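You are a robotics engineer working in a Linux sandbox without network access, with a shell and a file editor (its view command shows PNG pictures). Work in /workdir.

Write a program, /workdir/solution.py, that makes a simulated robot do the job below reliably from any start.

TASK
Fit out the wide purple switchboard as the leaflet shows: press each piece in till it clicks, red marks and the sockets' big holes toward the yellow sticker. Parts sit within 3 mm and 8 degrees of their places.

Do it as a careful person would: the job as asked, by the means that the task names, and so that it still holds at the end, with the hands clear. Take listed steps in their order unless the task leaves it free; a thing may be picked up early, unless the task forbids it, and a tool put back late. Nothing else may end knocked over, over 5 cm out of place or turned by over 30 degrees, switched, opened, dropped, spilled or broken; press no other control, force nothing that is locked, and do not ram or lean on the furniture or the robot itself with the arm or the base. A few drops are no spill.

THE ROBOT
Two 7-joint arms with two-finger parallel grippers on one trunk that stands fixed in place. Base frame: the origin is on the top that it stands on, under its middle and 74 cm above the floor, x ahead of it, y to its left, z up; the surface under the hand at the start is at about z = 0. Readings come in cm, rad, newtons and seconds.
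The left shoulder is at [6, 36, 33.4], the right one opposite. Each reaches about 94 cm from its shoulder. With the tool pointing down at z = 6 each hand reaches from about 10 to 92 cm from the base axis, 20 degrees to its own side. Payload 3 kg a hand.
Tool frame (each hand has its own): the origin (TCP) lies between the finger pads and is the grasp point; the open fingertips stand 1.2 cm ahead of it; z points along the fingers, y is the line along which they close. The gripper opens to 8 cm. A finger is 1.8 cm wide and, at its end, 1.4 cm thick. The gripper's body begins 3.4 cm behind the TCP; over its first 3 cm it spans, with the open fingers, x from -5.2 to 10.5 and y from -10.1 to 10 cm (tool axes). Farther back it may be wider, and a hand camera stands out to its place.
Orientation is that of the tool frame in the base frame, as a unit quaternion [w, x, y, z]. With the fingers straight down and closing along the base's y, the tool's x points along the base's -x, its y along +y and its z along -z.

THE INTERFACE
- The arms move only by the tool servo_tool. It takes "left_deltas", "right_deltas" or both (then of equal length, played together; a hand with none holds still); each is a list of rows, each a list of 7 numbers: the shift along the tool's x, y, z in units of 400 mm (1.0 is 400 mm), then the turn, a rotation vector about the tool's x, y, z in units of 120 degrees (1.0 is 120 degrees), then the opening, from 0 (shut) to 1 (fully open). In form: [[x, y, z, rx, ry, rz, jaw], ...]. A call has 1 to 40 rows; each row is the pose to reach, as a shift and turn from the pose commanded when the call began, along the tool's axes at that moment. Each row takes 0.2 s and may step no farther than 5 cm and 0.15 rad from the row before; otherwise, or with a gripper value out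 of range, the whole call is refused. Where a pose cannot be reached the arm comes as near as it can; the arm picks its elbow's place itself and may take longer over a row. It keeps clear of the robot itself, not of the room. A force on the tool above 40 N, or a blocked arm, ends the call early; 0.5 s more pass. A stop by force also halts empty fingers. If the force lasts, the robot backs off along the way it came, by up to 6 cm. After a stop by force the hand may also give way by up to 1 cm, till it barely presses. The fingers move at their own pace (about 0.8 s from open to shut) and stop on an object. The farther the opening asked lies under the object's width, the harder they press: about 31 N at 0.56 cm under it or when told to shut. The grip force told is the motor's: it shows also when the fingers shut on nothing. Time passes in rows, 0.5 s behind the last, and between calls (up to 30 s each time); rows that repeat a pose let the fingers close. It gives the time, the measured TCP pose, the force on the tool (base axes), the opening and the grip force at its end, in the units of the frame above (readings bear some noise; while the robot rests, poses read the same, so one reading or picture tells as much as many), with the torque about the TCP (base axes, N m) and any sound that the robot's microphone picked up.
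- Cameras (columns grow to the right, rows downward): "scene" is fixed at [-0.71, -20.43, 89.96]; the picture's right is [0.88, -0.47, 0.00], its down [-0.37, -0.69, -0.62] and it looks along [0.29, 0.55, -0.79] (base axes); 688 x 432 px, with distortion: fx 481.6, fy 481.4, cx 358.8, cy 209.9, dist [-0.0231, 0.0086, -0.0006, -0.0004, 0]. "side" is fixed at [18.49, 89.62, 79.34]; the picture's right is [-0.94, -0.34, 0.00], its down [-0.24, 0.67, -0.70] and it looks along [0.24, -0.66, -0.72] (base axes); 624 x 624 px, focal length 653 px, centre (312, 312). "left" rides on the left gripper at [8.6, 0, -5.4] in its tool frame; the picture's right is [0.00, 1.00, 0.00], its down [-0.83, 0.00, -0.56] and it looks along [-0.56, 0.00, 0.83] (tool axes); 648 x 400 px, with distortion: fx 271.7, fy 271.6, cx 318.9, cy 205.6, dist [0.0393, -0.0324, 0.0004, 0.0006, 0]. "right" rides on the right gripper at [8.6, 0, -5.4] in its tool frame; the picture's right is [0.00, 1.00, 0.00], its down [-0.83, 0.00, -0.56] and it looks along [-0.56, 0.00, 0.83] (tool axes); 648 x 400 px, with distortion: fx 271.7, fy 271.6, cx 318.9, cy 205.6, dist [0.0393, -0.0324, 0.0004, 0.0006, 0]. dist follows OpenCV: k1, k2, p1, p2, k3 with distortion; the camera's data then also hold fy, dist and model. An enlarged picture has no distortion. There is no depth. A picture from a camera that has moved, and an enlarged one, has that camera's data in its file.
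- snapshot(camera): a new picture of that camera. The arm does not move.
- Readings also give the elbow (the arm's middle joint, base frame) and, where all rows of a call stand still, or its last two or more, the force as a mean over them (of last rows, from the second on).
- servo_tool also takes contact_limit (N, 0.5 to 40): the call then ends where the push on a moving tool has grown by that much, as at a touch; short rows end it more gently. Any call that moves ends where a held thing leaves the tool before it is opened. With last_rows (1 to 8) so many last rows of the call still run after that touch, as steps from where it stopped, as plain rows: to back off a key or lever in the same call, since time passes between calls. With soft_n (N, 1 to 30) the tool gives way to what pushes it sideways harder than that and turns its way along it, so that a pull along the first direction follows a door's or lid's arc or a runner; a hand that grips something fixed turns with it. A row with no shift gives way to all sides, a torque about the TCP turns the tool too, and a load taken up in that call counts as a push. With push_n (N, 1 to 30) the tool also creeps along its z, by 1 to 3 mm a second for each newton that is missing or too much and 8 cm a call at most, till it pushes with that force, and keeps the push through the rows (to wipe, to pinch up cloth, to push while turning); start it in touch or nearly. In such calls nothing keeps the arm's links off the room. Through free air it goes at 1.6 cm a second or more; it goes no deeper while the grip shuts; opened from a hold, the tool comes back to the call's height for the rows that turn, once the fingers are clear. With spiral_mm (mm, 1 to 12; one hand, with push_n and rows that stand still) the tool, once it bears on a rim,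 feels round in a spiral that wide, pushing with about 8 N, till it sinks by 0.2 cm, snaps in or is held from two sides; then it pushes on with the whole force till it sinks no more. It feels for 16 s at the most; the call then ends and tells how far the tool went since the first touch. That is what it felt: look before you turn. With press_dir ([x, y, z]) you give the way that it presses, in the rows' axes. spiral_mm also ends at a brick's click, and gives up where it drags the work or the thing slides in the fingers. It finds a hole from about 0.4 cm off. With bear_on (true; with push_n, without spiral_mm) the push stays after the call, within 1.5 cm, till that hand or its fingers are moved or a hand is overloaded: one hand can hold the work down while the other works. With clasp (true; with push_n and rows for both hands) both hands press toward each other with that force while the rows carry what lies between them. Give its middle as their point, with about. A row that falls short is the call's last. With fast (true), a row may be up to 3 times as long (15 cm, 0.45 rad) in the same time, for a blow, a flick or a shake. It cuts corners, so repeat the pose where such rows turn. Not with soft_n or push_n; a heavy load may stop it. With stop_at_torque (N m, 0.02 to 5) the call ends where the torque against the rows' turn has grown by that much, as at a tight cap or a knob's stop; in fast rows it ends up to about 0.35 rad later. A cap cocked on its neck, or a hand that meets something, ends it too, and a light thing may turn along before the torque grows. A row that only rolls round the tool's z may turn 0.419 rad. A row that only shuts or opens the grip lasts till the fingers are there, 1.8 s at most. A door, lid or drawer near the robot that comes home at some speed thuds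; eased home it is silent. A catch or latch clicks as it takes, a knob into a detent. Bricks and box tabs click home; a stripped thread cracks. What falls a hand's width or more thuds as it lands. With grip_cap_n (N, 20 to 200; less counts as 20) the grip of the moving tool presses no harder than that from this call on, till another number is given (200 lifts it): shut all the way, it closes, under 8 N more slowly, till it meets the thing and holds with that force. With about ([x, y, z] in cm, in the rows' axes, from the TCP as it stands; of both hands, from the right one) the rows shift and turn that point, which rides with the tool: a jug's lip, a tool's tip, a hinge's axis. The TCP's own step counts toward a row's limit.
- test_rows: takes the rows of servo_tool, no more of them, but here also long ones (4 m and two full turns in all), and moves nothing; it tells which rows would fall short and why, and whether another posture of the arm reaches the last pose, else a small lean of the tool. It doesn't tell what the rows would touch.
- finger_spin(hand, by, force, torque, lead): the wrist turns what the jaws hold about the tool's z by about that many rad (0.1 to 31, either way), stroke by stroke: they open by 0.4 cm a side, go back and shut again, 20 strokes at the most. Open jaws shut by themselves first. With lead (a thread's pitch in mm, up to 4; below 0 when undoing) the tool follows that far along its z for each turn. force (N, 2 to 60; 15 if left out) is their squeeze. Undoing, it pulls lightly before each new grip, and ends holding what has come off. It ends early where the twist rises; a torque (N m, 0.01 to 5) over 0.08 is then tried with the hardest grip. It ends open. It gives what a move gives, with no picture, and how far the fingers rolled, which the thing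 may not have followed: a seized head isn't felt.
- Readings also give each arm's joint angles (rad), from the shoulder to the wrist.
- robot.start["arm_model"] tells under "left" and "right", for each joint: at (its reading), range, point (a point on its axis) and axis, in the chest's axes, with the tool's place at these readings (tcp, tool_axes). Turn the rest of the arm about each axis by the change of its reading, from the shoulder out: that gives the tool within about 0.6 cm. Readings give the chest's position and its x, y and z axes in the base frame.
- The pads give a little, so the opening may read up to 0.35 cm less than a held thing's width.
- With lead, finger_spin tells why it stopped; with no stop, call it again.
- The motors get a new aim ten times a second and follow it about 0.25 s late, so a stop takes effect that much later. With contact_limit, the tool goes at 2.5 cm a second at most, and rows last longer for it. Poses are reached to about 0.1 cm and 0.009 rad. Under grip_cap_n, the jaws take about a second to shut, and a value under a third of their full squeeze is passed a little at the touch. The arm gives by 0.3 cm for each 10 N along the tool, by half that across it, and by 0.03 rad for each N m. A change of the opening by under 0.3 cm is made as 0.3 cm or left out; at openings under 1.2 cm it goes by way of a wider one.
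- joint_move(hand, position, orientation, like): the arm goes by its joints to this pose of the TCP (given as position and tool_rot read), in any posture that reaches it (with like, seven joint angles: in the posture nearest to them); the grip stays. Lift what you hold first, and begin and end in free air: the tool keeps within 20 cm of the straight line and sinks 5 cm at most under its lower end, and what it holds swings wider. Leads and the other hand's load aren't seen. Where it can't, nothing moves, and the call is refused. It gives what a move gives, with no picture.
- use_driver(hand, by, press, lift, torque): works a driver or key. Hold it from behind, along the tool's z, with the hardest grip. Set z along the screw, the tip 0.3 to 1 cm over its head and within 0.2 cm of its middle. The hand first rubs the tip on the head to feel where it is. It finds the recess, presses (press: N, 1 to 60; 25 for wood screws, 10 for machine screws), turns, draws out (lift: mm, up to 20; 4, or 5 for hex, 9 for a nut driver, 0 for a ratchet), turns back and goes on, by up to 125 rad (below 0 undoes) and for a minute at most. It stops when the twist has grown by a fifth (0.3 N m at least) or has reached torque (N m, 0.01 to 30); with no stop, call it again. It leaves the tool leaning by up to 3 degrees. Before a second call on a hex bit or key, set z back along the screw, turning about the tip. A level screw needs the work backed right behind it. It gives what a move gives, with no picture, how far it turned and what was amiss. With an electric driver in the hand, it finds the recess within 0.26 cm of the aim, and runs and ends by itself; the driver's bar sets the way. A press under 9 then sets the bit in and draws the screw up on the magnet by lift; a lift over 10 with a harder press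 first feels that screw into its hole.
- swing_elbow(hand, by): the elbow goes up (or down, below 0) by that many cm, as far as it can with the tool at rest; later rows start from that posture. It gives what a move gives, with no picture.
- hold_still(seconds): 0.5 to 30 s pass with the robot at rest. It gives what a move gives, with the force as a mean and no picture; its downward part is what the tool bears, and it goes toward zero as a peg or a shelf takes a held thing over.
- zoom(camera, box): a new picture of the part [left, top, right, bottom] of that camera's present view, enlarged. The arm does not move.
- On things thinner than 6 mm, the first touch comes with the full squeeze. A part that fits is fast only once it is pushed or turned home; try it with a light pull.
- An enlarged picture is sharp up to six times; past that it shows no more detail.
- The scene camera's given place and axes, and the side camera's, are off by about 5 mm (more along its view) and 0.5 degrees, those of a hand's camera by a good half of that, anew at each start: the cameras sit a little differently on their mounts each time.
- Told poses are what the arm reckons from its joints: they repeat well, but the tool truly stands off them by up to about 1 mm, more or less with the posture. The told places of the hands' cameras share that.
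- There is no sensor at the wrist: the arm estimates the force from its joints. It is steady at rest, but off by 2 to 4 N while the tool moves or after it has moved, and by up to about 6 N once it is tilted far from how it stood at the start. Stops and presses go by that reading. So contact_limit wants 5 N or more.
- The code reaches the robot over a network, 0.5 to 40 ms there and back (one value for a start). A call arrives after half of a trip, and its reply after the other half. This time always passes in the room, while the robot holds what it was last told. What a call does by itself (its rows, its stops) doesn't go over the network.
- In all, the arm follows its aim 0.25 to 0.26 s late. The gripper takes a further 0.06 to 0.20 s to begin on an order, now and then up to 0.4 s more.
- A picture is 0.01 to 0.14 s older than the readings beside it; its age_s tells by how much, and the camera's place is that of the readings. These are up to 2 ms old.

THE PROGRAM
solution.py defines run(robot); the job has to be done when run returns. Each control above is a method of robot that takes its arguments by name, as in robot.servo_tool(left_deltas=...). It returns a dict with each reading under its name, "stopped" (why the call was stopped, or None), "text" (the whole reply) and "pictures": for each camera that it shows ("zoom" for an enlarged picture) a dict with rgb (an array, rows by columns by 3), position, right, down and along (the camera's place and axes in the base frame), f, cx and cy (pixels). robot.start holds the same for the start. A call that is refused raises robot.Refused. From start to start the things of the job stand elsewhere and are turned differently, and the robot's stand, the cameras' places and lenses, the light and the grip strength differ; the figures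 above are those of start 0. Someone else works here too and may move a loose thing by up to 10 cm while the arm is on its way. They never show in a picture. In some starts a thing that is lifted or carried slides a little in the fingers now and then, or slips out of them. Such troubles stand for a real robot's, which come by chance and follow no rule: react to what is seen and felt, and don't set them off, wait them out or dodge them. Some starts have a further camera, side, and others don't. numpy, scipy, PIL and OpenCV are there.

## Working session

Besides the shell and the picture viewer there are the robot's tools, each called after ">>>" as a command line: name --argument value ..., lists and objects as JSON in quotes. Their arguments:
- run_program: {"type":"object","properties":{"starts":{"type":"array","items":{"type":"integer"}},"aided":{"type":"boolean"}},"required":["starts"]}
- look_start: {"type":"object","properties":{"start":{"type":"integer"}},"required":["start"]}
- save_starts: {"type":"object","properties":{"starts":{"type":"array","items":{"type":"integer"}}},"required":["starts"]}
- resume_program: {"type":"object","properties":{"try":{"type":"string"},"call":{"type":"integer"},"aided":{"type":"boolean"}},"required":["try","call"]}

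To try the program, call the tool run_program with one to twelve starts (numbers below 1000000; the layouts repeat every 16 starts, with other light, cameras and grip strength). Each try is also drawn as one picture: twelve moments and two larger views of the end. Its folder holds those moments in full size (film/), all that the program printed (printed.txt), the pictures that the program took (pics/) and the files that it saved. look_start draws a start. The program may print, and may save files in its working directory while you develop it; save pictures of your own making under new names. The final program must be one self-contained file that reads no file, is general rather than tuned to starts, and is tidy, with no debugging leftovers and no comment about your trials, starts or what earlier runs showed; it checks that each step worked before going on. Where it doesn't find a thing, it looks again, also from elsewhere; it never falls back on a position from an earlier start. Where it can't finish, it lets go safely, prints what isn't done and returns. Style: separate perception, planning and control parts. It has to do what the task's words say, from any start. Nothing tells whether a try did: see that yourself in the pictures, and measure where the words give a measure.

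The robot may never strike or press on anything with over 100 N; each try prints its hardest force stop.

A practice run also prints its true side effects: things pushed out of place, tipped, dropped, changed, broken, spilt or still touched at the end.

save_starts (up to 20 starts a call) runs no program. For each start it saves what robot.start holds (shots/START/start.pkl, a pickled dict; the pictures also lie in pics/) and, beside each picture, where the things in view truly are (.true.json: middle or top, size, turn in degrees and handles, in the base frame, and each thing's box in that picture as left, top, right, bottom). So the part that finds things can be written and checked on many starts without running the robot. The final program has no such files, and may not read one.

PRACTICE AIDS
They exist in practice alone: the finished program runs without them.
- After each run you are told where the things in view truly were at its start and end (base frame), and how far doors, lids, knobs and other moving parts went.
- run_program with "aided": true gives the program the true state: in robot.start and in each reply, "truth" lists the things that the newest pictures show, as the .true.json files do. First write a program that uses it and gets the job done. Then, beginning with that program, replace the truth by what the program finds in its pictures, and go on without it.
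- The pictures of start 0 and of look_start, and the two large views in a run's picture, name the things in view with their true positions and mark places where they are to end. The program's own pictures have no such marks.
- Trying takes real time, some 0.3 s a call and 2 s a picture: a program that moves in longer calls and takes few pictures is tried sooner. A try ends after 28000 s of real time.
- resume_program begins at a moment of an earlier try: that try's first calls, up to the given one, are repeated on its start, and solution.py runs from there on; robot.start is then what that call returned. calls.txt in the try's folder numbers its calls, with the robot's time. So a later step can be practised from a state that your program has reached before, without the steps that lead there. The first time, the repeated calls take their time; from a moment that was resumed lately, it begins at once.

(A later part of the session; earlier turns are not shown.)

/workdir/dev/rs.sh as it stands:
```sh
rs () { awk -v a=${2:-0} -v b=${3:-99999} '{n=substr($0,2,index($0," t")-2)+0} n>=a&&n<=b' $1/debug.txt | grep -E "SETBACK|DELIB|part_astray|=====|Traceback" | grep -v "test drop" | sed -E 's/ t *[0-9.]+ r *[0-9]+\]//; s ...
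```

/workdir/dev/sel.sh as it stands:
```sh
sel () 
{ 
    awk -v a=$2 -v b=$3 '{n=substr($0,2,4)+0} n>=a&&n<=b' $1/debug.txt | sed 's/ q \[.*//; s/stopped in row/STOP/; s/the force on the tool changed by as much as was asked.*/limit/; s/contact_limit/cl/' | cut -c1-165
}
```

View /workdir/runs/042_start76/film.png

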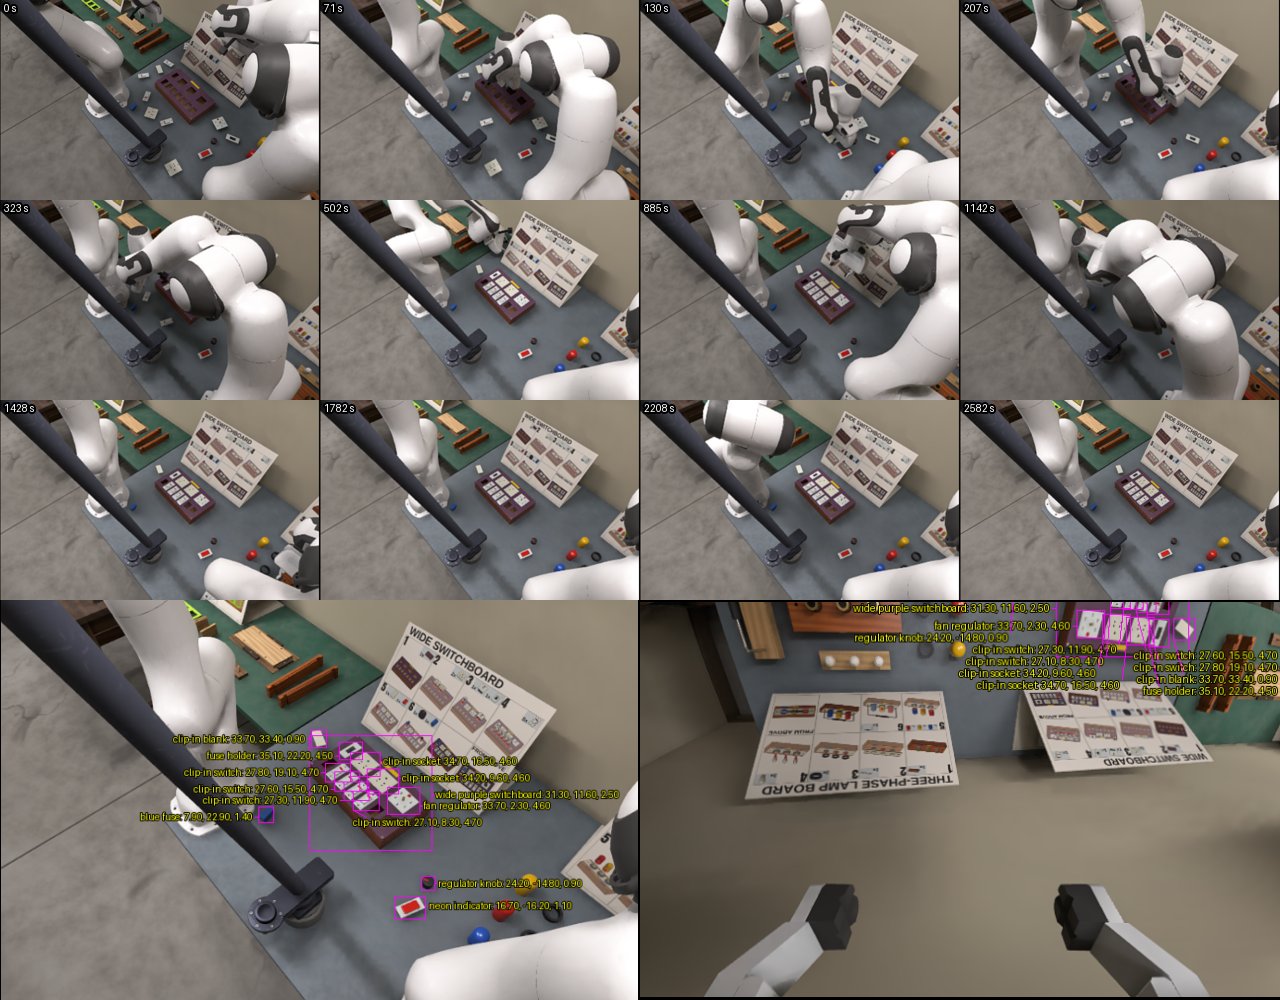

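```bash
cd /workdir; cat src/g_plan.py
```

```text
OTHER = {"left": "right", "right": "left"}
UNSEEN = Shape().solid((120, 0, 14), (200, 400, 28)).solid((117, 0, 50), (100, 400, 200)).boxes
WALL = Shape().solid((50, 0, 50), (100, 400, 200)).boxes
HAND = Solids([(np.eye(4), HAND_BOXES)])
MARGINS = (10.5, 2.5, 2.5)    # kept on the way: a height that clears what lies on the top, and room for hand and arm


class Room:
    """Tells how freely one arm moves while the other stands still."""

    def __init__(self, chains, name, idle_posture, world, without=()):
        self.name, self.chain = name, chains[name]
        other_tool, (self.other_balls,) = chains[OTHER[name]].forward(idle_posture)
        large = [(np.eye(4), FIXTURES), (other_tool, HAND_BOXES)] + world.large_things()
        large += [(bump, HAND_BOXES) for bump in world.bumps]
        if world.leaflets:
            large.append((pose(X * (max(leaflet[0, 3] for leaflet in world.leaflets) + LEAFLET_DEPTH)), WALL))
        else:
            large.append((np.eye(4), UNSEEN))
        self.large = Solids([(frame, boxes[:len(FIXTURES)]) for frame, boxes in large])
        self.all = Solids(large + world.small_things(without))

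    def hand_gap(self, tools, bulk):
        return Solids([(np.asarray(tools) @ offset, boxes) for offset, boxes in bulk]).gap(self.all)

    def arm_gap(self, postures):
        """For each posture the least room of the links, and that between the hand and the robot."""
        tools, balls = self.chain.forward(postures)
        link, radius = self.chain.link, ARM_BALLS[:, 4]
        gaps = [(self.large.distances(balls[:, link > 2]).min(-1) - radius[link > 2]).min(-1)]
        other = np.broadcast_to(self.other_balls, balls.shape)
        for mine, those, theirs in ((link > 2, other, link >= 0), (link > 4, balls, link < 3)):
            between = np.linalg.norm(balls[:, mine, None] - those[:, None, theirs], axis=-1)
            gaps.append((between - radius[mine, None] - radius[theirs]).min((1, 2)))
            local = (those[:, theirs] - tools[:, None, :3, 3]) @ tools[:, :3, :3]
            gaps.append((HAND.distances(local).min(-1) - radius[theirs]).min(-1))
        return np.min(gaps, axis=0)

    def height(self, postures, bulk):
        """How high over the top the links, the hand and its load stay in these postures."""
        tools, balls = self.chain.forward(postures)
        hand = Solids([(tools @ offset, boxes) for offset, boxes in bulk])
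        return min((hand.centres[:, 2] - (abs(hand.turns[:, 2]) * hand.halves).sum(1)).min(),
                   (balls[..., 2] - ARM_BALLS[:, 4])[:, self.chain.link > 2].min())

    def best_posture(self, tools, near):
        """A posture for the first pose from which the arm can go on through the others, and its cost."""
        track = []
        for tool in tools:
            postures = self.chain.postures(tool)
            postures = postures[self.chain.slack(postures) > 0.04]
            if not len(postures):
                return None, np.inf
            chosen = cdist(track[-1], postures).argmin(1) if track else slice(None, None, len(postures) // 30 + 1)
            track.append(postures[chosen])
        track = np.array(track)
        stride = abs(np.diff(track, axis=0, prepend=track[:1])).max((0, 2))
        gap = self.arm_gap(track.reshape(-1, 7)).reshape(len(tools), -1).min(0)
        cost = (4 * np.maximum(0.3 - self.chain.slack(track).min(0), 0) + np.interp(gap, (1.2, 1.8, 4), (9, 1.3, 0))
                + stride + 0.2 * abs(track[0] - near).max(1) + 0.15 * (track[-1][:, [2, 4]] ** 2).sum(1))
        cost[(gap < 1.2) | (stride > 1)] = np.inf
        return track[0, cost.argmin()], cost.min()

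    def margins(self, postures, bulk):
        """The least height in these postures, the least room of the hand, and that of the arm."""
        yield self.height(postures, bulk)
        yield self.hand_gap(self.chain.forward(postures)[0], bulk)
        yield self.arm_gap(postures).min()

    def free_between(self, start, goal, bulk, least):
        steps = np.linspace(start, goal, int(abs(goal - start).max() / 0.06) + 2)
        points = self.chain.forward(steps)[0][:, :3, 3]
        way = unit(points[-1] - points[0])
        along = np.clip((points - points[0]) @ way, 0, np.linalg.norm(points[-1] - points[0]))
        return (np.linalg.norm(points - points[0] - along[:, None] * way, axis=1).max() < 18
                and points[:, 2].min() > points[[0, -1], 2].min() - 4
                and all(map(np.greater, self.margins(steps, bulk), least)))

    def paths(self, start, goal, bulk):
        """Lists of postures that lead to the goal along straight joint moves, the short ones first."""
        least = np.minimum(MARGINS, np.subtract(list(self.margins([start, goal], bulk)), (1, 0.3, 0.3)))

        def extended(routes, via):
            near = sorted(routes[1:], key=lambda route: np.linalg.norm(route[-1] - via))[:2]
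            return first(route + [via] for route in routes[:1] + near if self.free_between(route[-1], via, bulk, least))

        if self.free_between(start, goal, bulk, least):
            yield [goal]
        random = np.random.default_rng(0)
        vias = start + random.uniform(0, 1, (1500, 1)) * (goal - start)
        vias += random.normal(size=vias.shape) * random.uniform(0.05, 0.8, (len(vias), 1))
        vias = vias[self.chain.slack(vias) > 0.06]
        outward, backward = [[start]], [[goal]]
        for via in sorted(vias, key=lambda via: np.linalg.norm(via - start) + np.linalg.norm(via - goal)):
            if all(map(np.greater, self.margins([via], bulk), least + 1)):
                there, back = extended(outward, via), extended(backward, via)
                if there and back:
                    yield there[1:] + back[-2::-1]
                elif there or back:
                    (outward if there else backward).append(there or back)


# ======================================================================================================
# Planning: grasps and transfers
# ======================================================================================================

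HOLD_DEPTH = 0.48      # how far ahead of the TCP the held point lies
LEAST_PURCHASE = 0.35  # with less of a part between the pads, they may squeeze it out
LEAST_ENTRY = 0.4      # how far a part has to be in its place before the fingers let go
HOVER = 3.0            # the length of the straight way in to a stop
TRAVEL_HEIGHT = 14.0
WORK_MIDDLE = np.array([32.0, 5, 0])


@dataclass(eq=False)
class Grasp:
    """A way to hold a part, in the part's frame. Leaning, skewed, off-centre and shallow ones are for cramped spots."""
    kind: Kind
    yaw: float
    pitch: float = 0.0      # round the line along which the fingers close; a half turn comes from behind
    roll: float = 0.0
    skew: float = 0.0
    offset: float = 0.0     # along the face that is held, from its middle
    shallow: float = 0.0    # how much nearer to the fingertips it is held
    by_foot: bool = False
    cost: float = 0.0

    @property
    def across(self):
        """The axis of the part along which the fingers close."""
        return int(abs(np.cos(self.yaw)) > 0.5)

    @property
    def size(self):
        return self.kind.foot[0] if self.by_foot else self.kind.size

    @property
    def width(self):
        return self.size[self.across]

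    @property
    def span(self):
        """The room that the part takes between the fingers as they come in."""
        return (self.width + 1.8 * np.sin(abs(self.skew))) / np.cos(self.skew)

    @property
    def fits(self):
        """Whether the part can be set into its place with it."""
        plain = -20 * DEG < self.pitch < 35 * DEG and not (self.roll or self.skew or self.offset or self.by_foot)
        return plain and (self.across == 1 or self.kind.size != NARROW)

    def seen_from(self, turn):
        point = rot(2, self.yaw) @ X * self.offset
        point[2] = self.kind.foot[1] if self.by_foot else self.kind.grip
        return inverse(pose(point, turn) @ pose(-Z * (HOLD_DEPTH + self.shallow)))

    def hold(self):
        """The part's pose in the tool's frame as the fingers come in."""
        return self.seen_from(downward(self.yaw + self.skew, self.pitch) @ rot(0, self.roll))

    def held(self):
        """And once they have squared it."""
        return self.seen_from(downward(self.yaw, self.pitch))

    def purchase(self):
        """How far the two faces that are held reach in from the pads' rims; the less of the two."""
        centre, half = self.kind.shape.boxes[0 if self.by_foot or self.kind is KNOB else 1]
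        along = span(1, 0.05) * self.size[1 - self.across] / 2 * (self.kind is not KNOB)
        faces = grid((-1, 1), along, centre[2] + span(1, 0.25) * half[2])[:, [1, 0, 2]] * (1, self.width / 2, 1)
        x, _, z = carry(self.hold @ level((0, 0, 0), self.yaw), faces).T
        return np.minimum(PAD_HALF - abs(x), PAD_FRONT - z).reshape(2, -1).max(1).min()

    @property
    def parting(self):
        """The opening that lets the part go free."""
        return self.kind.size[self.across] + 1

    def releases(self):
        """Poses about the origin in which the part can be let go on or just over the top: the one nearest to upright
        and, if it would not stand in that, the one nearest to lying on its side."""
        frames = []
        for tilt in np.arange(0, 155, 5) * DEG:
            frame = pose(turn=rot(2, self.yaw) @ rot(1, -np.sign(self.pitch) * tilt) @ rot(2, -self.yaw))
            frame = raised(frame, -lowest(frame, self.kind.shape.boxes))
            drop = max(0.3 - lowest(frame @ inverse(self.held), hand_boxes(FULL_OPENING)), 0)
            if drop <= 0.3 + 0.8 * tilt:
                frames.append(raised(frame, drop))
        on_its_side = sorted(frames[1:], key=lambda frame: abs(frame[2, 2]))[:1]
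        return frames[:1] + (on_its_side if frames and tilt_of(frames[0]) > self.kind.toppling else [])


class Pinch:
    """A hold on a stray part by whatever faces the fingers meet. It only serves to move the part as it lies."""
    width, purchase = 1.2, PAD_HALF

    def __init__(self, part, turn, lift):
        corners = carry(part.frame, part.kind.corners)
        across = (corners - part.middle) @ turn[:, 1]
        point = part.middle + lift * Z + (across.min() + across.max()) / 2 * turn[:, 1]
        self.hold = self.held = inverse(pose(point, turn) @ pose(-Z * HOLD_DEPTH)) @ part.frame
        self.span = np.ptp(across)
        self.parting = self.span + 1
        self.cost = self.span + 3 * lift + 3 * (np.pi - tilt_of(turn))
        self.releases = [pose((0.3 - corners[:, 2].min()) * Z - point * (1, 1, 0)) @ part.frame]


def pinches_of(part):
    pinches = [Pinch(part, downward(yaw * DEG, pitch * DEG), lift)
               for yaw, pitch, lift in itertools.product(range(0, 360, 15), range(-30, 46, 15), (0, 0.4, 0.8))]
    return sorted((pinch for pinch in pinches if pinch.span < FULL_OPENING - 0.8), key=lambda pinch: pinch.cost)


def grasps_of(kind, frame=None):
    """The grasps of an upright part, or of a stray one at the frame, the plain ones first.
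    Those of a stray one are the plainer the nearer to upright they can set it down."""
    stray, round_one = frame is not None, kind is KNOB
    skews = (0,) if stray or round_one else (0, -15, 15, -30, 30)
    rolls = (0, -8, 8, -16, 16) if stray else (0, -8, 8)
    insets = () if round_one else ((0.7, 2), (0.3, 3)) if stray else ((0.7, 2),)
    grasps = []
    for yaw, pitch in itertools.product(range(0, 360, 15 if round_one else 90), range(-180, 180, 15)):
        turn = (frame[:3, :3] if stray else np.eye(3)) @ downward(yaw * DEG, pitch * DEG)
        lean = (np.pi - tilt_of(turn)) / DEG
        if lean > 50:
            continue
        depths = (0, 0.25, 0.5, 0.72) if stray else (min(abs(pitch) / 60, 0.4),)
        for roll, skew, shallow, by_foot in itertools.product(rolls, skews, depths, {False, abs(pitch) >= 90}):
            cost = (lean / 20 + abs(roll) / 2.7 + abs(skew) / 4 + 12 * shallow ** 2 * stray
                    + max(pitch - 50, -30 - pitch, 0) / 3)
            grasp = Grasp(kind, *np.radians([yaw, pitch, roll, skew]), 0, shallow, by_foot, cost)
            grasps.append(grasp)
            for side, (inset, more) in itertools.product((-1, 1), insets):
                offset = side * (grasp.size[1 - grasp.across] / 2 - inset)
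                grasps.append(replace(grasp, offset=offset, cost=cost + more))
    return sorted((grasp for grasp in grasps if grasp.span < FULL_OPENING - 1.2), key=lambda grasp: grasp.cost)


GRASPS = {kind: grasps_of(kind) for kind in KINDS}
FITTING_GRASPS = {kind: [replace(grasp, cost=grasp.cost + 8 * abs(grasp.pitch)) for grasp in grasps if grasp.fits]
                  for kind, grasps in GRASPS.items()}


def bulk_of(opening, kind=None, hold=None):
    """The hand and what it holds, as pairs of a pose in the tool's frame and the boxes that ride on it."""
    hand = [(np.eye(4), hand_boxes(opening))]
    return hand + [(hold, kind.shape.boxes)] if kind else hand


@dataclass
class Stop:
    """A pose to work at. The arm travels to the posture above it, and the hand comes in by way of hover."""
    tool: np.ndarray
    hover: np.ndarray
    above: np.ndarray
    posture: np.ndarray
    opening: float
    cost: float


@dataclass
class Transfer:
    """One part brought by one hand to a target: its place, or a spot from which it is easier to take.
    There is no pick if the part stands in its place already."""
    name: str
    part: Part
    grasp: Grasp
    idle: np.ndarray
    pick: Stop
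    target: np.ndarray = None
    drop: Stop = None
    place: Place = None

    @property
    def cost(self):
        return self.grasp.cost + sum(stop.cost for stop in (self.pick, self.drop) if stop)


class Planner:
    """Chooses hand, grasp and postures. It avoids what has failed before."""

    def __init__(self, start, world):
        self.chains = {name: Chain(start, name) for name in OTHER}
        self.world = world
        self.failures = []    # pairs of a hand and a pose at which it had a setback
        self.pressed = []     # places in which a stray part was pressed as it stood

    def idle_posture(self, name, point=None):
        """Where the arm waits while the other works at the point: its shoulder's housings turned aside."""
        chain = self.chains[name]
        if point is None or np.linalg.norm((point - chain.shoulder)[:2]) > 30:
            point = WORK_MIDDLE
        return chain.folded_up(np.clip(np.arctan2(*(point - chain.shoulder)[1::-1]), -2, 2))

    def fixed_things(self):
        return [(np.eye(4), FIXTURES[1:4])] + [(pose(chain.shoulder), FOOT) for chain in self.chains.values()]

    def room(self, name, idle, without=()):
        return Room(self.chains, name, idle, self.world, without)

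    def viewpoint(self, point, postures):
        """The hand that best looks straight down from the point, its posture, and that of the other arm."""
        found = []
        for name, yaw in itertools.product(OTHER, np.arange(4) * np.pi / 2):
            idle = self.idle_posture(OTHER[name], point)
            room, turn = self.room(name, idle), downward(yaw, CAMERA_SLANT)
            tool = pose(point - turn @ CAMERA[:3, 3], turn)
            posture, cost = room.best_posture([tool], postures[name])
            if cost < np.inf and room.hand_gap(tool, bulk_of(FULL_OPENING)) > 2.5:
                found.append((cost + 2 * abs(np.sin(yaw)), name, posture, idle))
        return min(found, key=lambda entry: entry[0])[1:] if found else None

    def ways_in(self, room, tool):
        """Pairs of a hover pose and a pose above it, with what they cost."""
        point = tool[:3, 3]
        outward, inward = unit(np.array([point - room.chain.shoulder, WORK_MIDDLE - point]) * (1, 1, 0))
        axis = -tool[:3, 2]
        leaning = [(axis, Z, 0), (Z, Z, 0.5)] + [(axis, axis, 0)] * bool(axis[2] > 0.6)
        backs = [(Z, Z, 0)] if axis[2] > 0.999 else leaning
        for aside, (back, up, cost) in itertools.product((0 * Z, 6 * outward, 6 * inward, 12 * inward), backs):
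            hover = pose(HOVER * back) @ tool
            rise = up * max(TRAVEL_HEIGHT - hover[2, 3], 1) / up[2]
            yield hover, pose(rise + aside) @ hover, cost + np.linalg.norm(aside) / 15

    def stop(self, room, kind, hold, frame, openings, near, margin=0.2, berth=-np.inf):
        """How the hand gets to hold the part at this frame, or None. It has to keep margin from the known things
        and berth from the clutter."""
        tool, best = frame @ inverse(hold), None
        gaps = [room.hand_gap(tool, bulk_of(opening)) for opening in openings]
        risks = [5 * max(0.4 - gap, 0) + 0.8 * index if gap >= margin else np.inf for index, gap in enumerate(gaps)]
        if min(risks) == np.inf or room.best_posture([tool], near)[1] == np.inf:
            return None
        opening = openings[np.argmin(risks)]
        empty, loaded = bulk_of(opening), bulk_of(opening, kind, hold)
        for hover, above, cost in self.ways_in(room, tool):
            if best and best.cost < cost + 1.5:
                continue
            way = [between(hover, above, share) for share in (0, 0.2, 0.4, 0.6, 0.8, 1)]
            if min(room.hand_gap(between(tool, hover, 0.5), empty), room.hand_gap(way, loaded)) >= margin:
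                posture, effort = room.best_posture([above, hover, tool], near)
                clutter = Solids([([tool, *way[:2]], hand_boxes(opening))]).distances(self.world.clutter).min(initial=9)
                cost += effort + 0.5 * max(3 - room.hand_gap(above, loaded), 0) + 6 * np.clip(1.5 - clutter, 0, 1.5)
                if clutter > berth and cost < (best.cost if best else np.inf):
                    best = Stop(tool, hover, above, posture, opening, cost)
        if best:
            failed = sum(name == room.name and alike(where, tool, 3, 0.2) for name, where in self.failures)
            best.cost += min(risks) + 6 * failed
        return best

    def pick(self, room, idle, part, grasp, near):
        stop = self.stop(room, part.kind, grasp.hold, part.frame, (grasp.span + 1.2, grasp.span + 0.7), near)
        return stop and Transfer(room.name, part, grasp, idle, stop)

    def picks(self, part, postures, grasps, without=(), place=None):
        """The ways to take the part with these grasps, and on to the place, but for those far worse than the best."""
        idles = {name: self.idle_posture(OTHER[name], part.frame[:3, 3]) for name in OTHER}
        rooms = [self.room(name, idle, (part, *without)) for name, idle in idles.items()]
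        found = []
        for grasp, room in ((grasp, room) for grasp in grasps if grasp.purchase > LEAST_PURCHASE for room in rooms):
            if grasp.cost > 0.1 and grasp.cost + 0.5 > min((pick.cost for pick in found), default=np.inf):
                break
            pick = self.pick(room, idles[room.name], part, grasp, postures[room.name])
            if pick:
                found += self.set_in(pick, place) if place else [pick]
        return sorted(found, key=lambda pick: pick.cost)

    def set_in(self, pick, place):
        """The ways to go on from the pick and set the part into the place."""
        kind, room = place.kind, self.room(pick.name, pick.idle, (pick.part,))
        for target in place.targets():
            entered = self.world.board @ raised(target, kind.sink - LEAST_ENTRY + 0.1)
            stop = self.stop(room, kind, pick.grasp.hold, entered, [pick.grasp.width + 0.6], pick.pick.posture, 0)
            if stop:
                yield replace(pick, target=target, drop=stop, place=place)

    def entry_depth(self, transfer, hold):
        """How far the fingers can take the part into its place."""
        sink, room = transfer.part.kind.sink, self.room(transfer.name, transfer.idle, (transfer.part,))
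        for depth in np.arange(sink - 0.3, LEAST_ENTRY, -0.04):
            tool = self.world.board @ raised(transfer.target, sink - depth) @ inverse(hold)
            if room.hand_gap(tool, bulk_of(transfer.drop.opening)) > 0.08:
                return depth
        return LEAST_ENTRY

    def put_down(self, pick, frame):
        """The way to go on from the pick and set the part down on the top, if the hand can."""
        room, grasp = self.room(pick.name, pick.idle, (pick.part,)), pick.grasp
        stop = self.stop(room, pick.part.kind, grasp.held, frame, [grasp.parting], pick.pick.posture, berth=1.5)
        return stop and replace(pick, target=frame, drop=stop)

    def direct(self, part, place, postures):
        return self.picks(part, postures, FITTING_GRASPS[part.kind], place=place)

    def free_spots(self, part):
        """Bare spots on the top between the arms, the roomy and handy ones first."""
        spots = grid(np.arange(18, 46, 3), span(33, 3), [1.0])
        spots = spots[abs(spots[:, 1] - self.world.board[1, 3]) < 32]
        room = Solids(self.world.large_things() + self.world.small_things((part,))).distances(spots).min(-1)
        room = np.minimum(room, cdist(spots[:, :2], self.world.clutter[:, :2]).min(1, initial=99))
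        order = np.argsort(0.5 * np.maximum(8 - room, 0) + np.linalg.norm(spots - WORK_MIDDLE, axis=1) / 15)
        chosen = []
        for spot in spots[order][room[order] > 4.2] * (1, 1, 0):
            if all(np.linalg.norm(spot - other) > 5 for other in chosen):
                chosen.append(spot)
        return chosen

    def by_way_of_the_top(self, part, place, postures):
        """The best way to move the part to a spot from which it can go to its place, and the cost of both legs."""
        picks = self.picks(part, postures, GRASPS[part.kind])[:6]
        best, least, lying = None, np.inf, part.frame
        for count, spot in enumerate(self.free_spots(part)[:10] if picks else []):
            if count >= 2 and best:
                break
            for yaw in yaw_of(self.world.board) + np.arange(8 if part.kind.marked else 4) * np.pi / 4:
                part.frame = level(spot, yaw)
                onward = min((way.cost for way in self.direct(part, place, postures)), default=np.inf)
                for pick, half_turns in itertools.product(picks, range(1 if part.kind.marked else 2)):
                    frame = level(spot, yaw + np.pi * half_turns)
                    way = pick.cost + onward + 0.5 < least and self.put_down(pick, frame)
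                    if way and way.cost + onward < least:
                        best, least = way, way.cost + onward
        part.frame = lying
        return best, least

    def clearing(self, part, postures):
        """A transfer that takes away a neighbour which keeps the fingers from the part."""
        near = [other for other in self.world.loose
                if other is not part and not other.stray and apart(other.frame, part.frame)[0] < 14]
        if self.picks(part, postures, grasps_of(part.kind, part.frame) if part.stray else GRASPS[part.kind], near):
            for other in sorted(near, key=lambda other: apart(other.frame, part.frame)[0]):
                own_place = next(place for place in PLACES[::-1] if place.kind is other.kind)
                way, _ = self.by_way_of_the_top(other, own_place, postures)
                if way:
                    return way
        return None

    def transfer(self, place, postures, working):
        """The next transfer toward filling the place; working is the hand that moved last."""
        parts = [part for part in self.world.loose if part.kind is place.kind and not part.stray]
        ways = [(way, way.cost + (way.name != working)) for part in parts for way in self.direct(part, place, postures)]
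        for part in sorted(parts, key=lambda part: np.linalg.norm(part.frame[:3, 3] - WORK_MIDDLE)):
            awkward = min((cost for _, cost in ways), default=np.inf) > 7
            if awkward and not any(way and not way.place for way, _ in ways):
                way, cost = self.by_way_of_the_top(part, place, postures)
                ways.append((way, cost + 2))
        way = min(ways, key=lambda entry: entry[1], default=(None,))[0]
        return way or first(self.clearing(part, postures) for part in parts)

    def renewed(self, transfer, near):
        """The same transfer for the world as it is now known, or None if it cannot be done any more."""
        room = self.room(transfer.name, transfer.idle, (transfer.part,))
        pick = self.pick(room, transfer.idle, transfer.part, transfer.grasp, near)
        return pick and self.onward(replace(transfer, pick=pick.pick))

    def onward(self, transfer):
        """The transfer with its second half planned anew, or None."""
        if transfer.place:
            return min(self.set_in(transfer, transfer.place), key=lambda way: way.cost, default=None)
        return self.put_down(transfer, transfer.target)

    def aside(self, transfer):
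        """The best way to put the held part down anywhere, upright or ready to be stood up; or None."""
        transfer, best, least = replace(transfer, place=None), None, np.inf
        for count, spot in enumerate(self.free_spots(transfer.part)[:12]):
            if count >= 2 and least < 12:
                break
            for release, yaw in itertools.product(transfer.grasp.releases, np.arange(8) * np.pi / 4):
                way = self.put_down(transfer, level(spot, yaw) @ release)
                cost = way.drop.cost + self.cost_to_come(way) if way else np.inf
                if cost < least:
                    best, least = way, cost
        return best

    def cost_to_come(self, way):
        """What it costs to take the part up again, if it is let go too far from upright to stand."""
        kind, tilt = way.part.kind, tilt_of(way.target)
        if tilt < kind.toppling:
            return 0.0
        topple = turned(unit(np.cross(Z, way.target[:3, 2])) * max(np.pi / 2 - tilt, 0))
        frame = pose(way.target[:3, 3], topple @ way.target[:3, :3])
        fallen = Part(kind, raised(frame, -lowest(frame, kind.shape.boxes)))
        postures = {name: self.idle_posture(name) for name in OTHER}
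        picks = self.picks(fallen, postures, grasps_of(kind, fallen.frame), (way.part,))
        return picks[0].cost if picks else 99.0

    def pressing(self, part, postures):
        """If the stray part stands in an open place of its kind, the right way round: how to press it home there."""
        places = [place for place in self.world.open_places()
                  if place.kind is part.kind and self.pressed.count(place) < 2]
        for place, target in ((place, target) for place in places for target in place.targets()):
            if stands_in(part.kind, self.world.board @ target, part.frame):
                ways, on_the_rim = [], self.world.board @ raised(target, part.kind.sink)
                for name, grasp in itertools.product(OTHER, FITTING_GRASPS[part.kind]):
                    idle = self.idle_posture(OTHER[name], part.frame[:3, 3])
                    room = self.room(name, idle, (part,))
                    stop = self.stop(room, part.kind, grasp.hold, on_the_rim, [grasp.width + 0.6], postures[name], 0)
                    ways += [Transfer(name, part, grasp, idle, None, target, stop, place)] if stop else []
                return min(ways, key=lambda way: way.cost, default=None)
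        return None

    def rescue(self, part, postures):
        """A transfer that presses a stray part home, or brings it onto the top, upright or nearer to it; or None."""
        picks = (pick for grasps in (grasps_of(part.kind, part.frame), pinches_of(part))
                 for pick in self.picks(part, postures, grasps))
        return self.pressing(part, postures) or first(map(self.aside, picks)) or self.clearing(part, postures)

    def next_transfer(self, places, postures, working):
        """What to do next toward filling the places, stray parts first; or None."""
        rescues = (self.rescue(part, postures) for part in self.world.loose if part.stray)
        transfers = (self.transfer(place, postures, working) for place in places)
        return first(itertools.chain(rescues, transfers))
```

```bash
cd /workdir; . dev/rs.sh; . dev/sel.sh; cd runs; awk '{n=$0; sub(/^\[ */,"",n); n=n+0; if (n>=265 && n<=307) print}' 042_start76/debug.txt | cut -c1-230 | head -90; ls 042_start76/pics | head -5; ls 042_start76 | head -80 | tr '\n' ' '
```

```text
[ 265 t 493.4 r  531]       joint l 0  [56.5  38.77 14.  ] F [ 1.9 -0.2 -0.8] o 3.71   q [-1.55  0.81  1.26  2.58  0.08  0.08  1.67]
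[ 266 t 493.4 r  532] review switch [57.85 36.65  0.  ] y-51.3 t0.0 (0.1s)
[ 267 t 494.7 r  532]       servo l 1  [56.52 38.78 14.  ] F [ 1.1 -1.1  0.2] o 7.01   q [-1.55  0.81  1.26  2.58  0.08  0.08  1.67]
[ 268 t 499.5 r  535]       servo l 21 {'contact_limit': 12} [56.07 38.78  4.22] F [ 1.  -0.4 -0.2] o 7.01   q [-1.36  1.01  1.    2.51  0.05 -0.08  1.53]
[ 269 t 502.0 r  536]       servo l 10 {'contact_limit': 12} [57.45 37.09  2.15] F [ 0.6  0.7 -0.4] o 7.01   q [-1.26  1.07  0.95  2.45  0.06 -0.13  1.52]
[ 270 t 503.6 r  537]       servo l 1  [57.44 37.09  2.15] F [ 1.1 -0.5  0.5] o 0.0   q [-1.26  1.07  0.95  2.45  0.06 -0.13  1.52]
[ 271 t 505.1 r  538]       servo l 1  [57.45 37.09  2.14] F [ 0.9 -0.4  0.5] o 7.01   q [-1.26  1.07  0.95  2.45  0.06 -0.13  1.52]
[ 271 t 505.1 r  538] !!!!!! SETBACK the fingers did not close on the switch
[ 272 t 507.1 r  539]       servo l 7  [56.12 38.75 14.09] F [ 1.8 -0.7  0.8] o 7.01   q [-1.56  0.8   1.27  2.6   0.05  0.06  1.71]
[ 273 t 509.1 r  541]       joint l 0  [55.91 35.79 16.54] F [-0.2 -0.1  0.1] o 7.01   q [-1.36  0.34  1.25  2.65 -0.12  0.    1.54]
[ 274 t 510.1 r  542]       joint l 0  [54.59 39.33 15.31] F [ 0.3 -0.4  1.2] o 7.01   q [-1.18  0.19  1.02  2.63 -0.26  0.12  1.42]
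[ 275 t 512.4 r  543]       joint l 0  [47.61 51.93 32.79] F [-0.6  0.1  2.4] o 7.01   q [-0.56 -0.21  0.3   2.29 -0.26  1.23  0.92]
[ 276 t 515.4 r  545]       joint l 0  [45.39 41.67 72.93] F [1.  0.9 1.5] o 7.01   q [ 0.85 -0.2  -0.86  1.1   0.    2.2  -0.  ]
[ 277 t 517.9 r  546]       joint r 0  [36.2  -7.95 42.7 ] F [ 2.9 -1.2 -0.1] o 6.37   q [ 0.55 -0.15  0.02  1.98  0.32  1.81  0.57]
[ 278 t 518.8 r  546]       servo r 1  [36.21 -7.95 42.68] F [ 2.3 -0.7  0.5] o 7.97   q [ 0.55 -0.15  0.02  1.98  0.32  1.81  0.57]
[ 284 t 521.5 r  551]       joint r 0  [ 46.23 -42.26  71.99] F [1.  0.3 0. ] o 7.97   q [ 0.94 -0.17 -0.98  1.09  0.02  2.21 -0.03]
[ 285 t 524.0 r  552]       joint l 0  [36.22 40.07 42.65] F [0.5 0.5 1.6] o 7.01   q [-0.13 -0.39  0.03  2.2  -0.05  1.93 -0.11]
[ 286 t 525.0 r  552]       servo l 1  [36.22 40.06 42.65] F [0.6 1.  1.4] o 8.0   q [-0.13 -0.39  0.03  2.2  -0.05  1.93 -0.11]
[ 291 t 525.0 r  556] board_near [30.09 11.47  4.99] y85.9 t0.6 sup 0.23 n 174 (0.6s)
[ 291 t 525.0 r  558] board_near [31.31 11.77  4.92] y-94.0 t0.3 sup 0.99 n 765 (0.6s)
[ 291 t 525.0 r  559] board_near [32.08 22.51  5.07] y85.7 t0.3 sup 0.22 n 152 (0.6s)
[ 291 t 525.0 r  561] board_near [32.09 22.98  4.87] y-94.0 t0.2 sup 0.27 n 206 (0.6s)
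[ 291 t 525.0 r  563] board_near [30.67 11.07  4.55] y86.0 t0.8 sup 0.25 n 194 (0.6s)
[ 291 t 525.0 r  564] board_near [31.52 11.57  4.93] y-94.0 t0.3 sup 1.00 n 727 (0.6s)
[ 291 t 525.0 r  565] board_near [31.52 26.04  4.98] y86.1 t0.1 sup 0.14 n 114 (0.6s)
[ 291 t 525.0 r  567] board_near [32.44 25.48  4.71] y-93.3 t0.5 sup 0.20 n 153 (0.6s)
[ 291 t 525.0 r  616] find_leads 0.29[32.  2.  6.] 0.29[33.  9.  6.] 0.28[32.  2.  6.] 0.27[36. 16.  6.] (18.6s)
[ 291 t 525.0 r  667] find_leads 0.88[65. 34.  1.] 0.88[65. 34.  1.] 0.85[65. 34.  1.] 0.57[64. 34.  1.] (20.6s)
[ 292 t 557.7 r  682]       joint l 0  [45.32 41.69 72.86] F [0.3 0.6 1.8] o 8.0   q [ 0.85 -0.2  -0.85  1.11  0.    2.2   0.  ]
[ 293 t 559.5 r  683]       joint r 0  [ 56.32 -18.53  70.95] F [ 1.3 -1.4 -0.7] o 7.97   q [ 1.07  0.05 -0.73  1.07 -0.08  1.81 -0.45]
[ 294 t 560.9 r  684]       joint r 0  [53.37 11.15 56.12] F [ 2.4 -1.6 -1. ] o 7.97   q [ 1.26  0.31 -0.5   1.19 -0.18  1.46 -0.94]
[ 295 t 562.7 r  686]       joint r 0  [51.46 26.21 18.78] F [ 1.3 -1.3 -0.9] o 7.97   q [ 1.17  0.73 -0.2   1.49 -0.6   0.7  -1.68]
[ 296 t 563.9 r  687]       servo r 3  [51.49 26.2  18.8 ] F [ 1.4 -1.3 -0.8] o 7.97   q [ 1.17  0.73 -0.2   1.49 -0.6   0.7  -1.68]
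[ 298 t 565.5 r  688]       servo r 5  [47.51 18.24 18.77] F [ 0.2 -0.3 -1.8] o 7.97   q [ 1.22  0.49 -0.27  1.89 -0.75  0.56 -1.53]
[ 300 t 567.5 r  690]       servo r 7  [47.5  34.23 18.82] F [ 2.6 -2.3 -1.6] o 7.97   q [ 1.21  0.93 -0.13  1.13 -0.57  0.91 -1.68]
[ 301 t 567.5 r  700] part_astray switch near [64.51 34.2   1.11] views 3: [64.18 34.15  0.01] y-44.2 t0.6 score 0.14 sup 1.00 (8.6s)
[ 302 t 577.0 r  706]       joint r 0  [49.63 32.39 16.56] F [ 1.  -0.2 -1.1] o 7.97   q [ 1.24  0.94 -0.25  1.2  -0.47  0.8  -1.72]
[ 303 t 578.2 r  706]       servo r 3  [49.64 32.37 16.51] F [ 0.9 -0.4 -1.7] o 7.97   q [ 1.24  0.94 -0.25  1.2  -0.47  0.8  -1.72]
[ 305 t 579.8 r  708]       servo r 5  [45.64 24.38 16.62] F [ 1.9 -0.8 -2. ] o 7.97   q [ 1.32  0.65 -0.31  1.71 -0.62  0.61 -1.56]
[ 306 t 579.8 r  722] part_astray switch near [57.45 37.09  1.85] views 2: [59.06 37.02  4.27] y-2.0 t104.6 score 0.05 sup 0.32 (7.7s)
[ 307 t 590.3 r  728]       joint r 0  [54.73 14.05 53.66] F [ 0.5 -1.1 -1.6] o 7.97   q [ 1.24  0.29 -0.41  1.32 -0.31  1.23 -0.84]
000_left.json
000_left.png
000_right.json
000_right.png
000_scene.json
calls.txt debug.txt film film.png jumps.pkl pics printed.txt solution.py views.pkl z0002.jpg z0004.jpg z0007.jpg z0008.jpg z0009.jpg z0010.jpg z0011.jpg z0014.jpg z0015.jpg z0016.jpg z0017.jpg z0018.jpg z0022.jpg z0031.jpg z0034.jpg z0038.jpg z0043.jpg z0050.jpg z0065.jpg z0072.jpg z0075.jpg z0079.jpg z0084.jpg z0087.jpg z0094.jpg z0097.jpg z0101.jpg z0106.jpg z0110.jpg z0127.jpg z0134.jpg z0137.jpg z0141.jpg z0146.jpg z0149.jpg z0156.jpg z0159.jpg z0163.jpg z0168.jpg z0171.jpg z0178.jpg z0181.jpg z0185.jpg z0190.jpg z0195.jpg z0204.jpg z0207.jpg z0211.jpg z0216.jpg z0222.jpg z0237.jpg z0245.jpg z0248.jpg z0250.jpg z0254.jpg z0259.jpg z0266.jpg z0279.jpg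 z0280.jpg z0281.jpg z0282.jpg z0283.jpg z0287.jpg z0288.jpg z0289.jpg z0290.jpg z0291.jpg z0297.jpg z0299.jpg z0301.jpg z0304.jpg 
```

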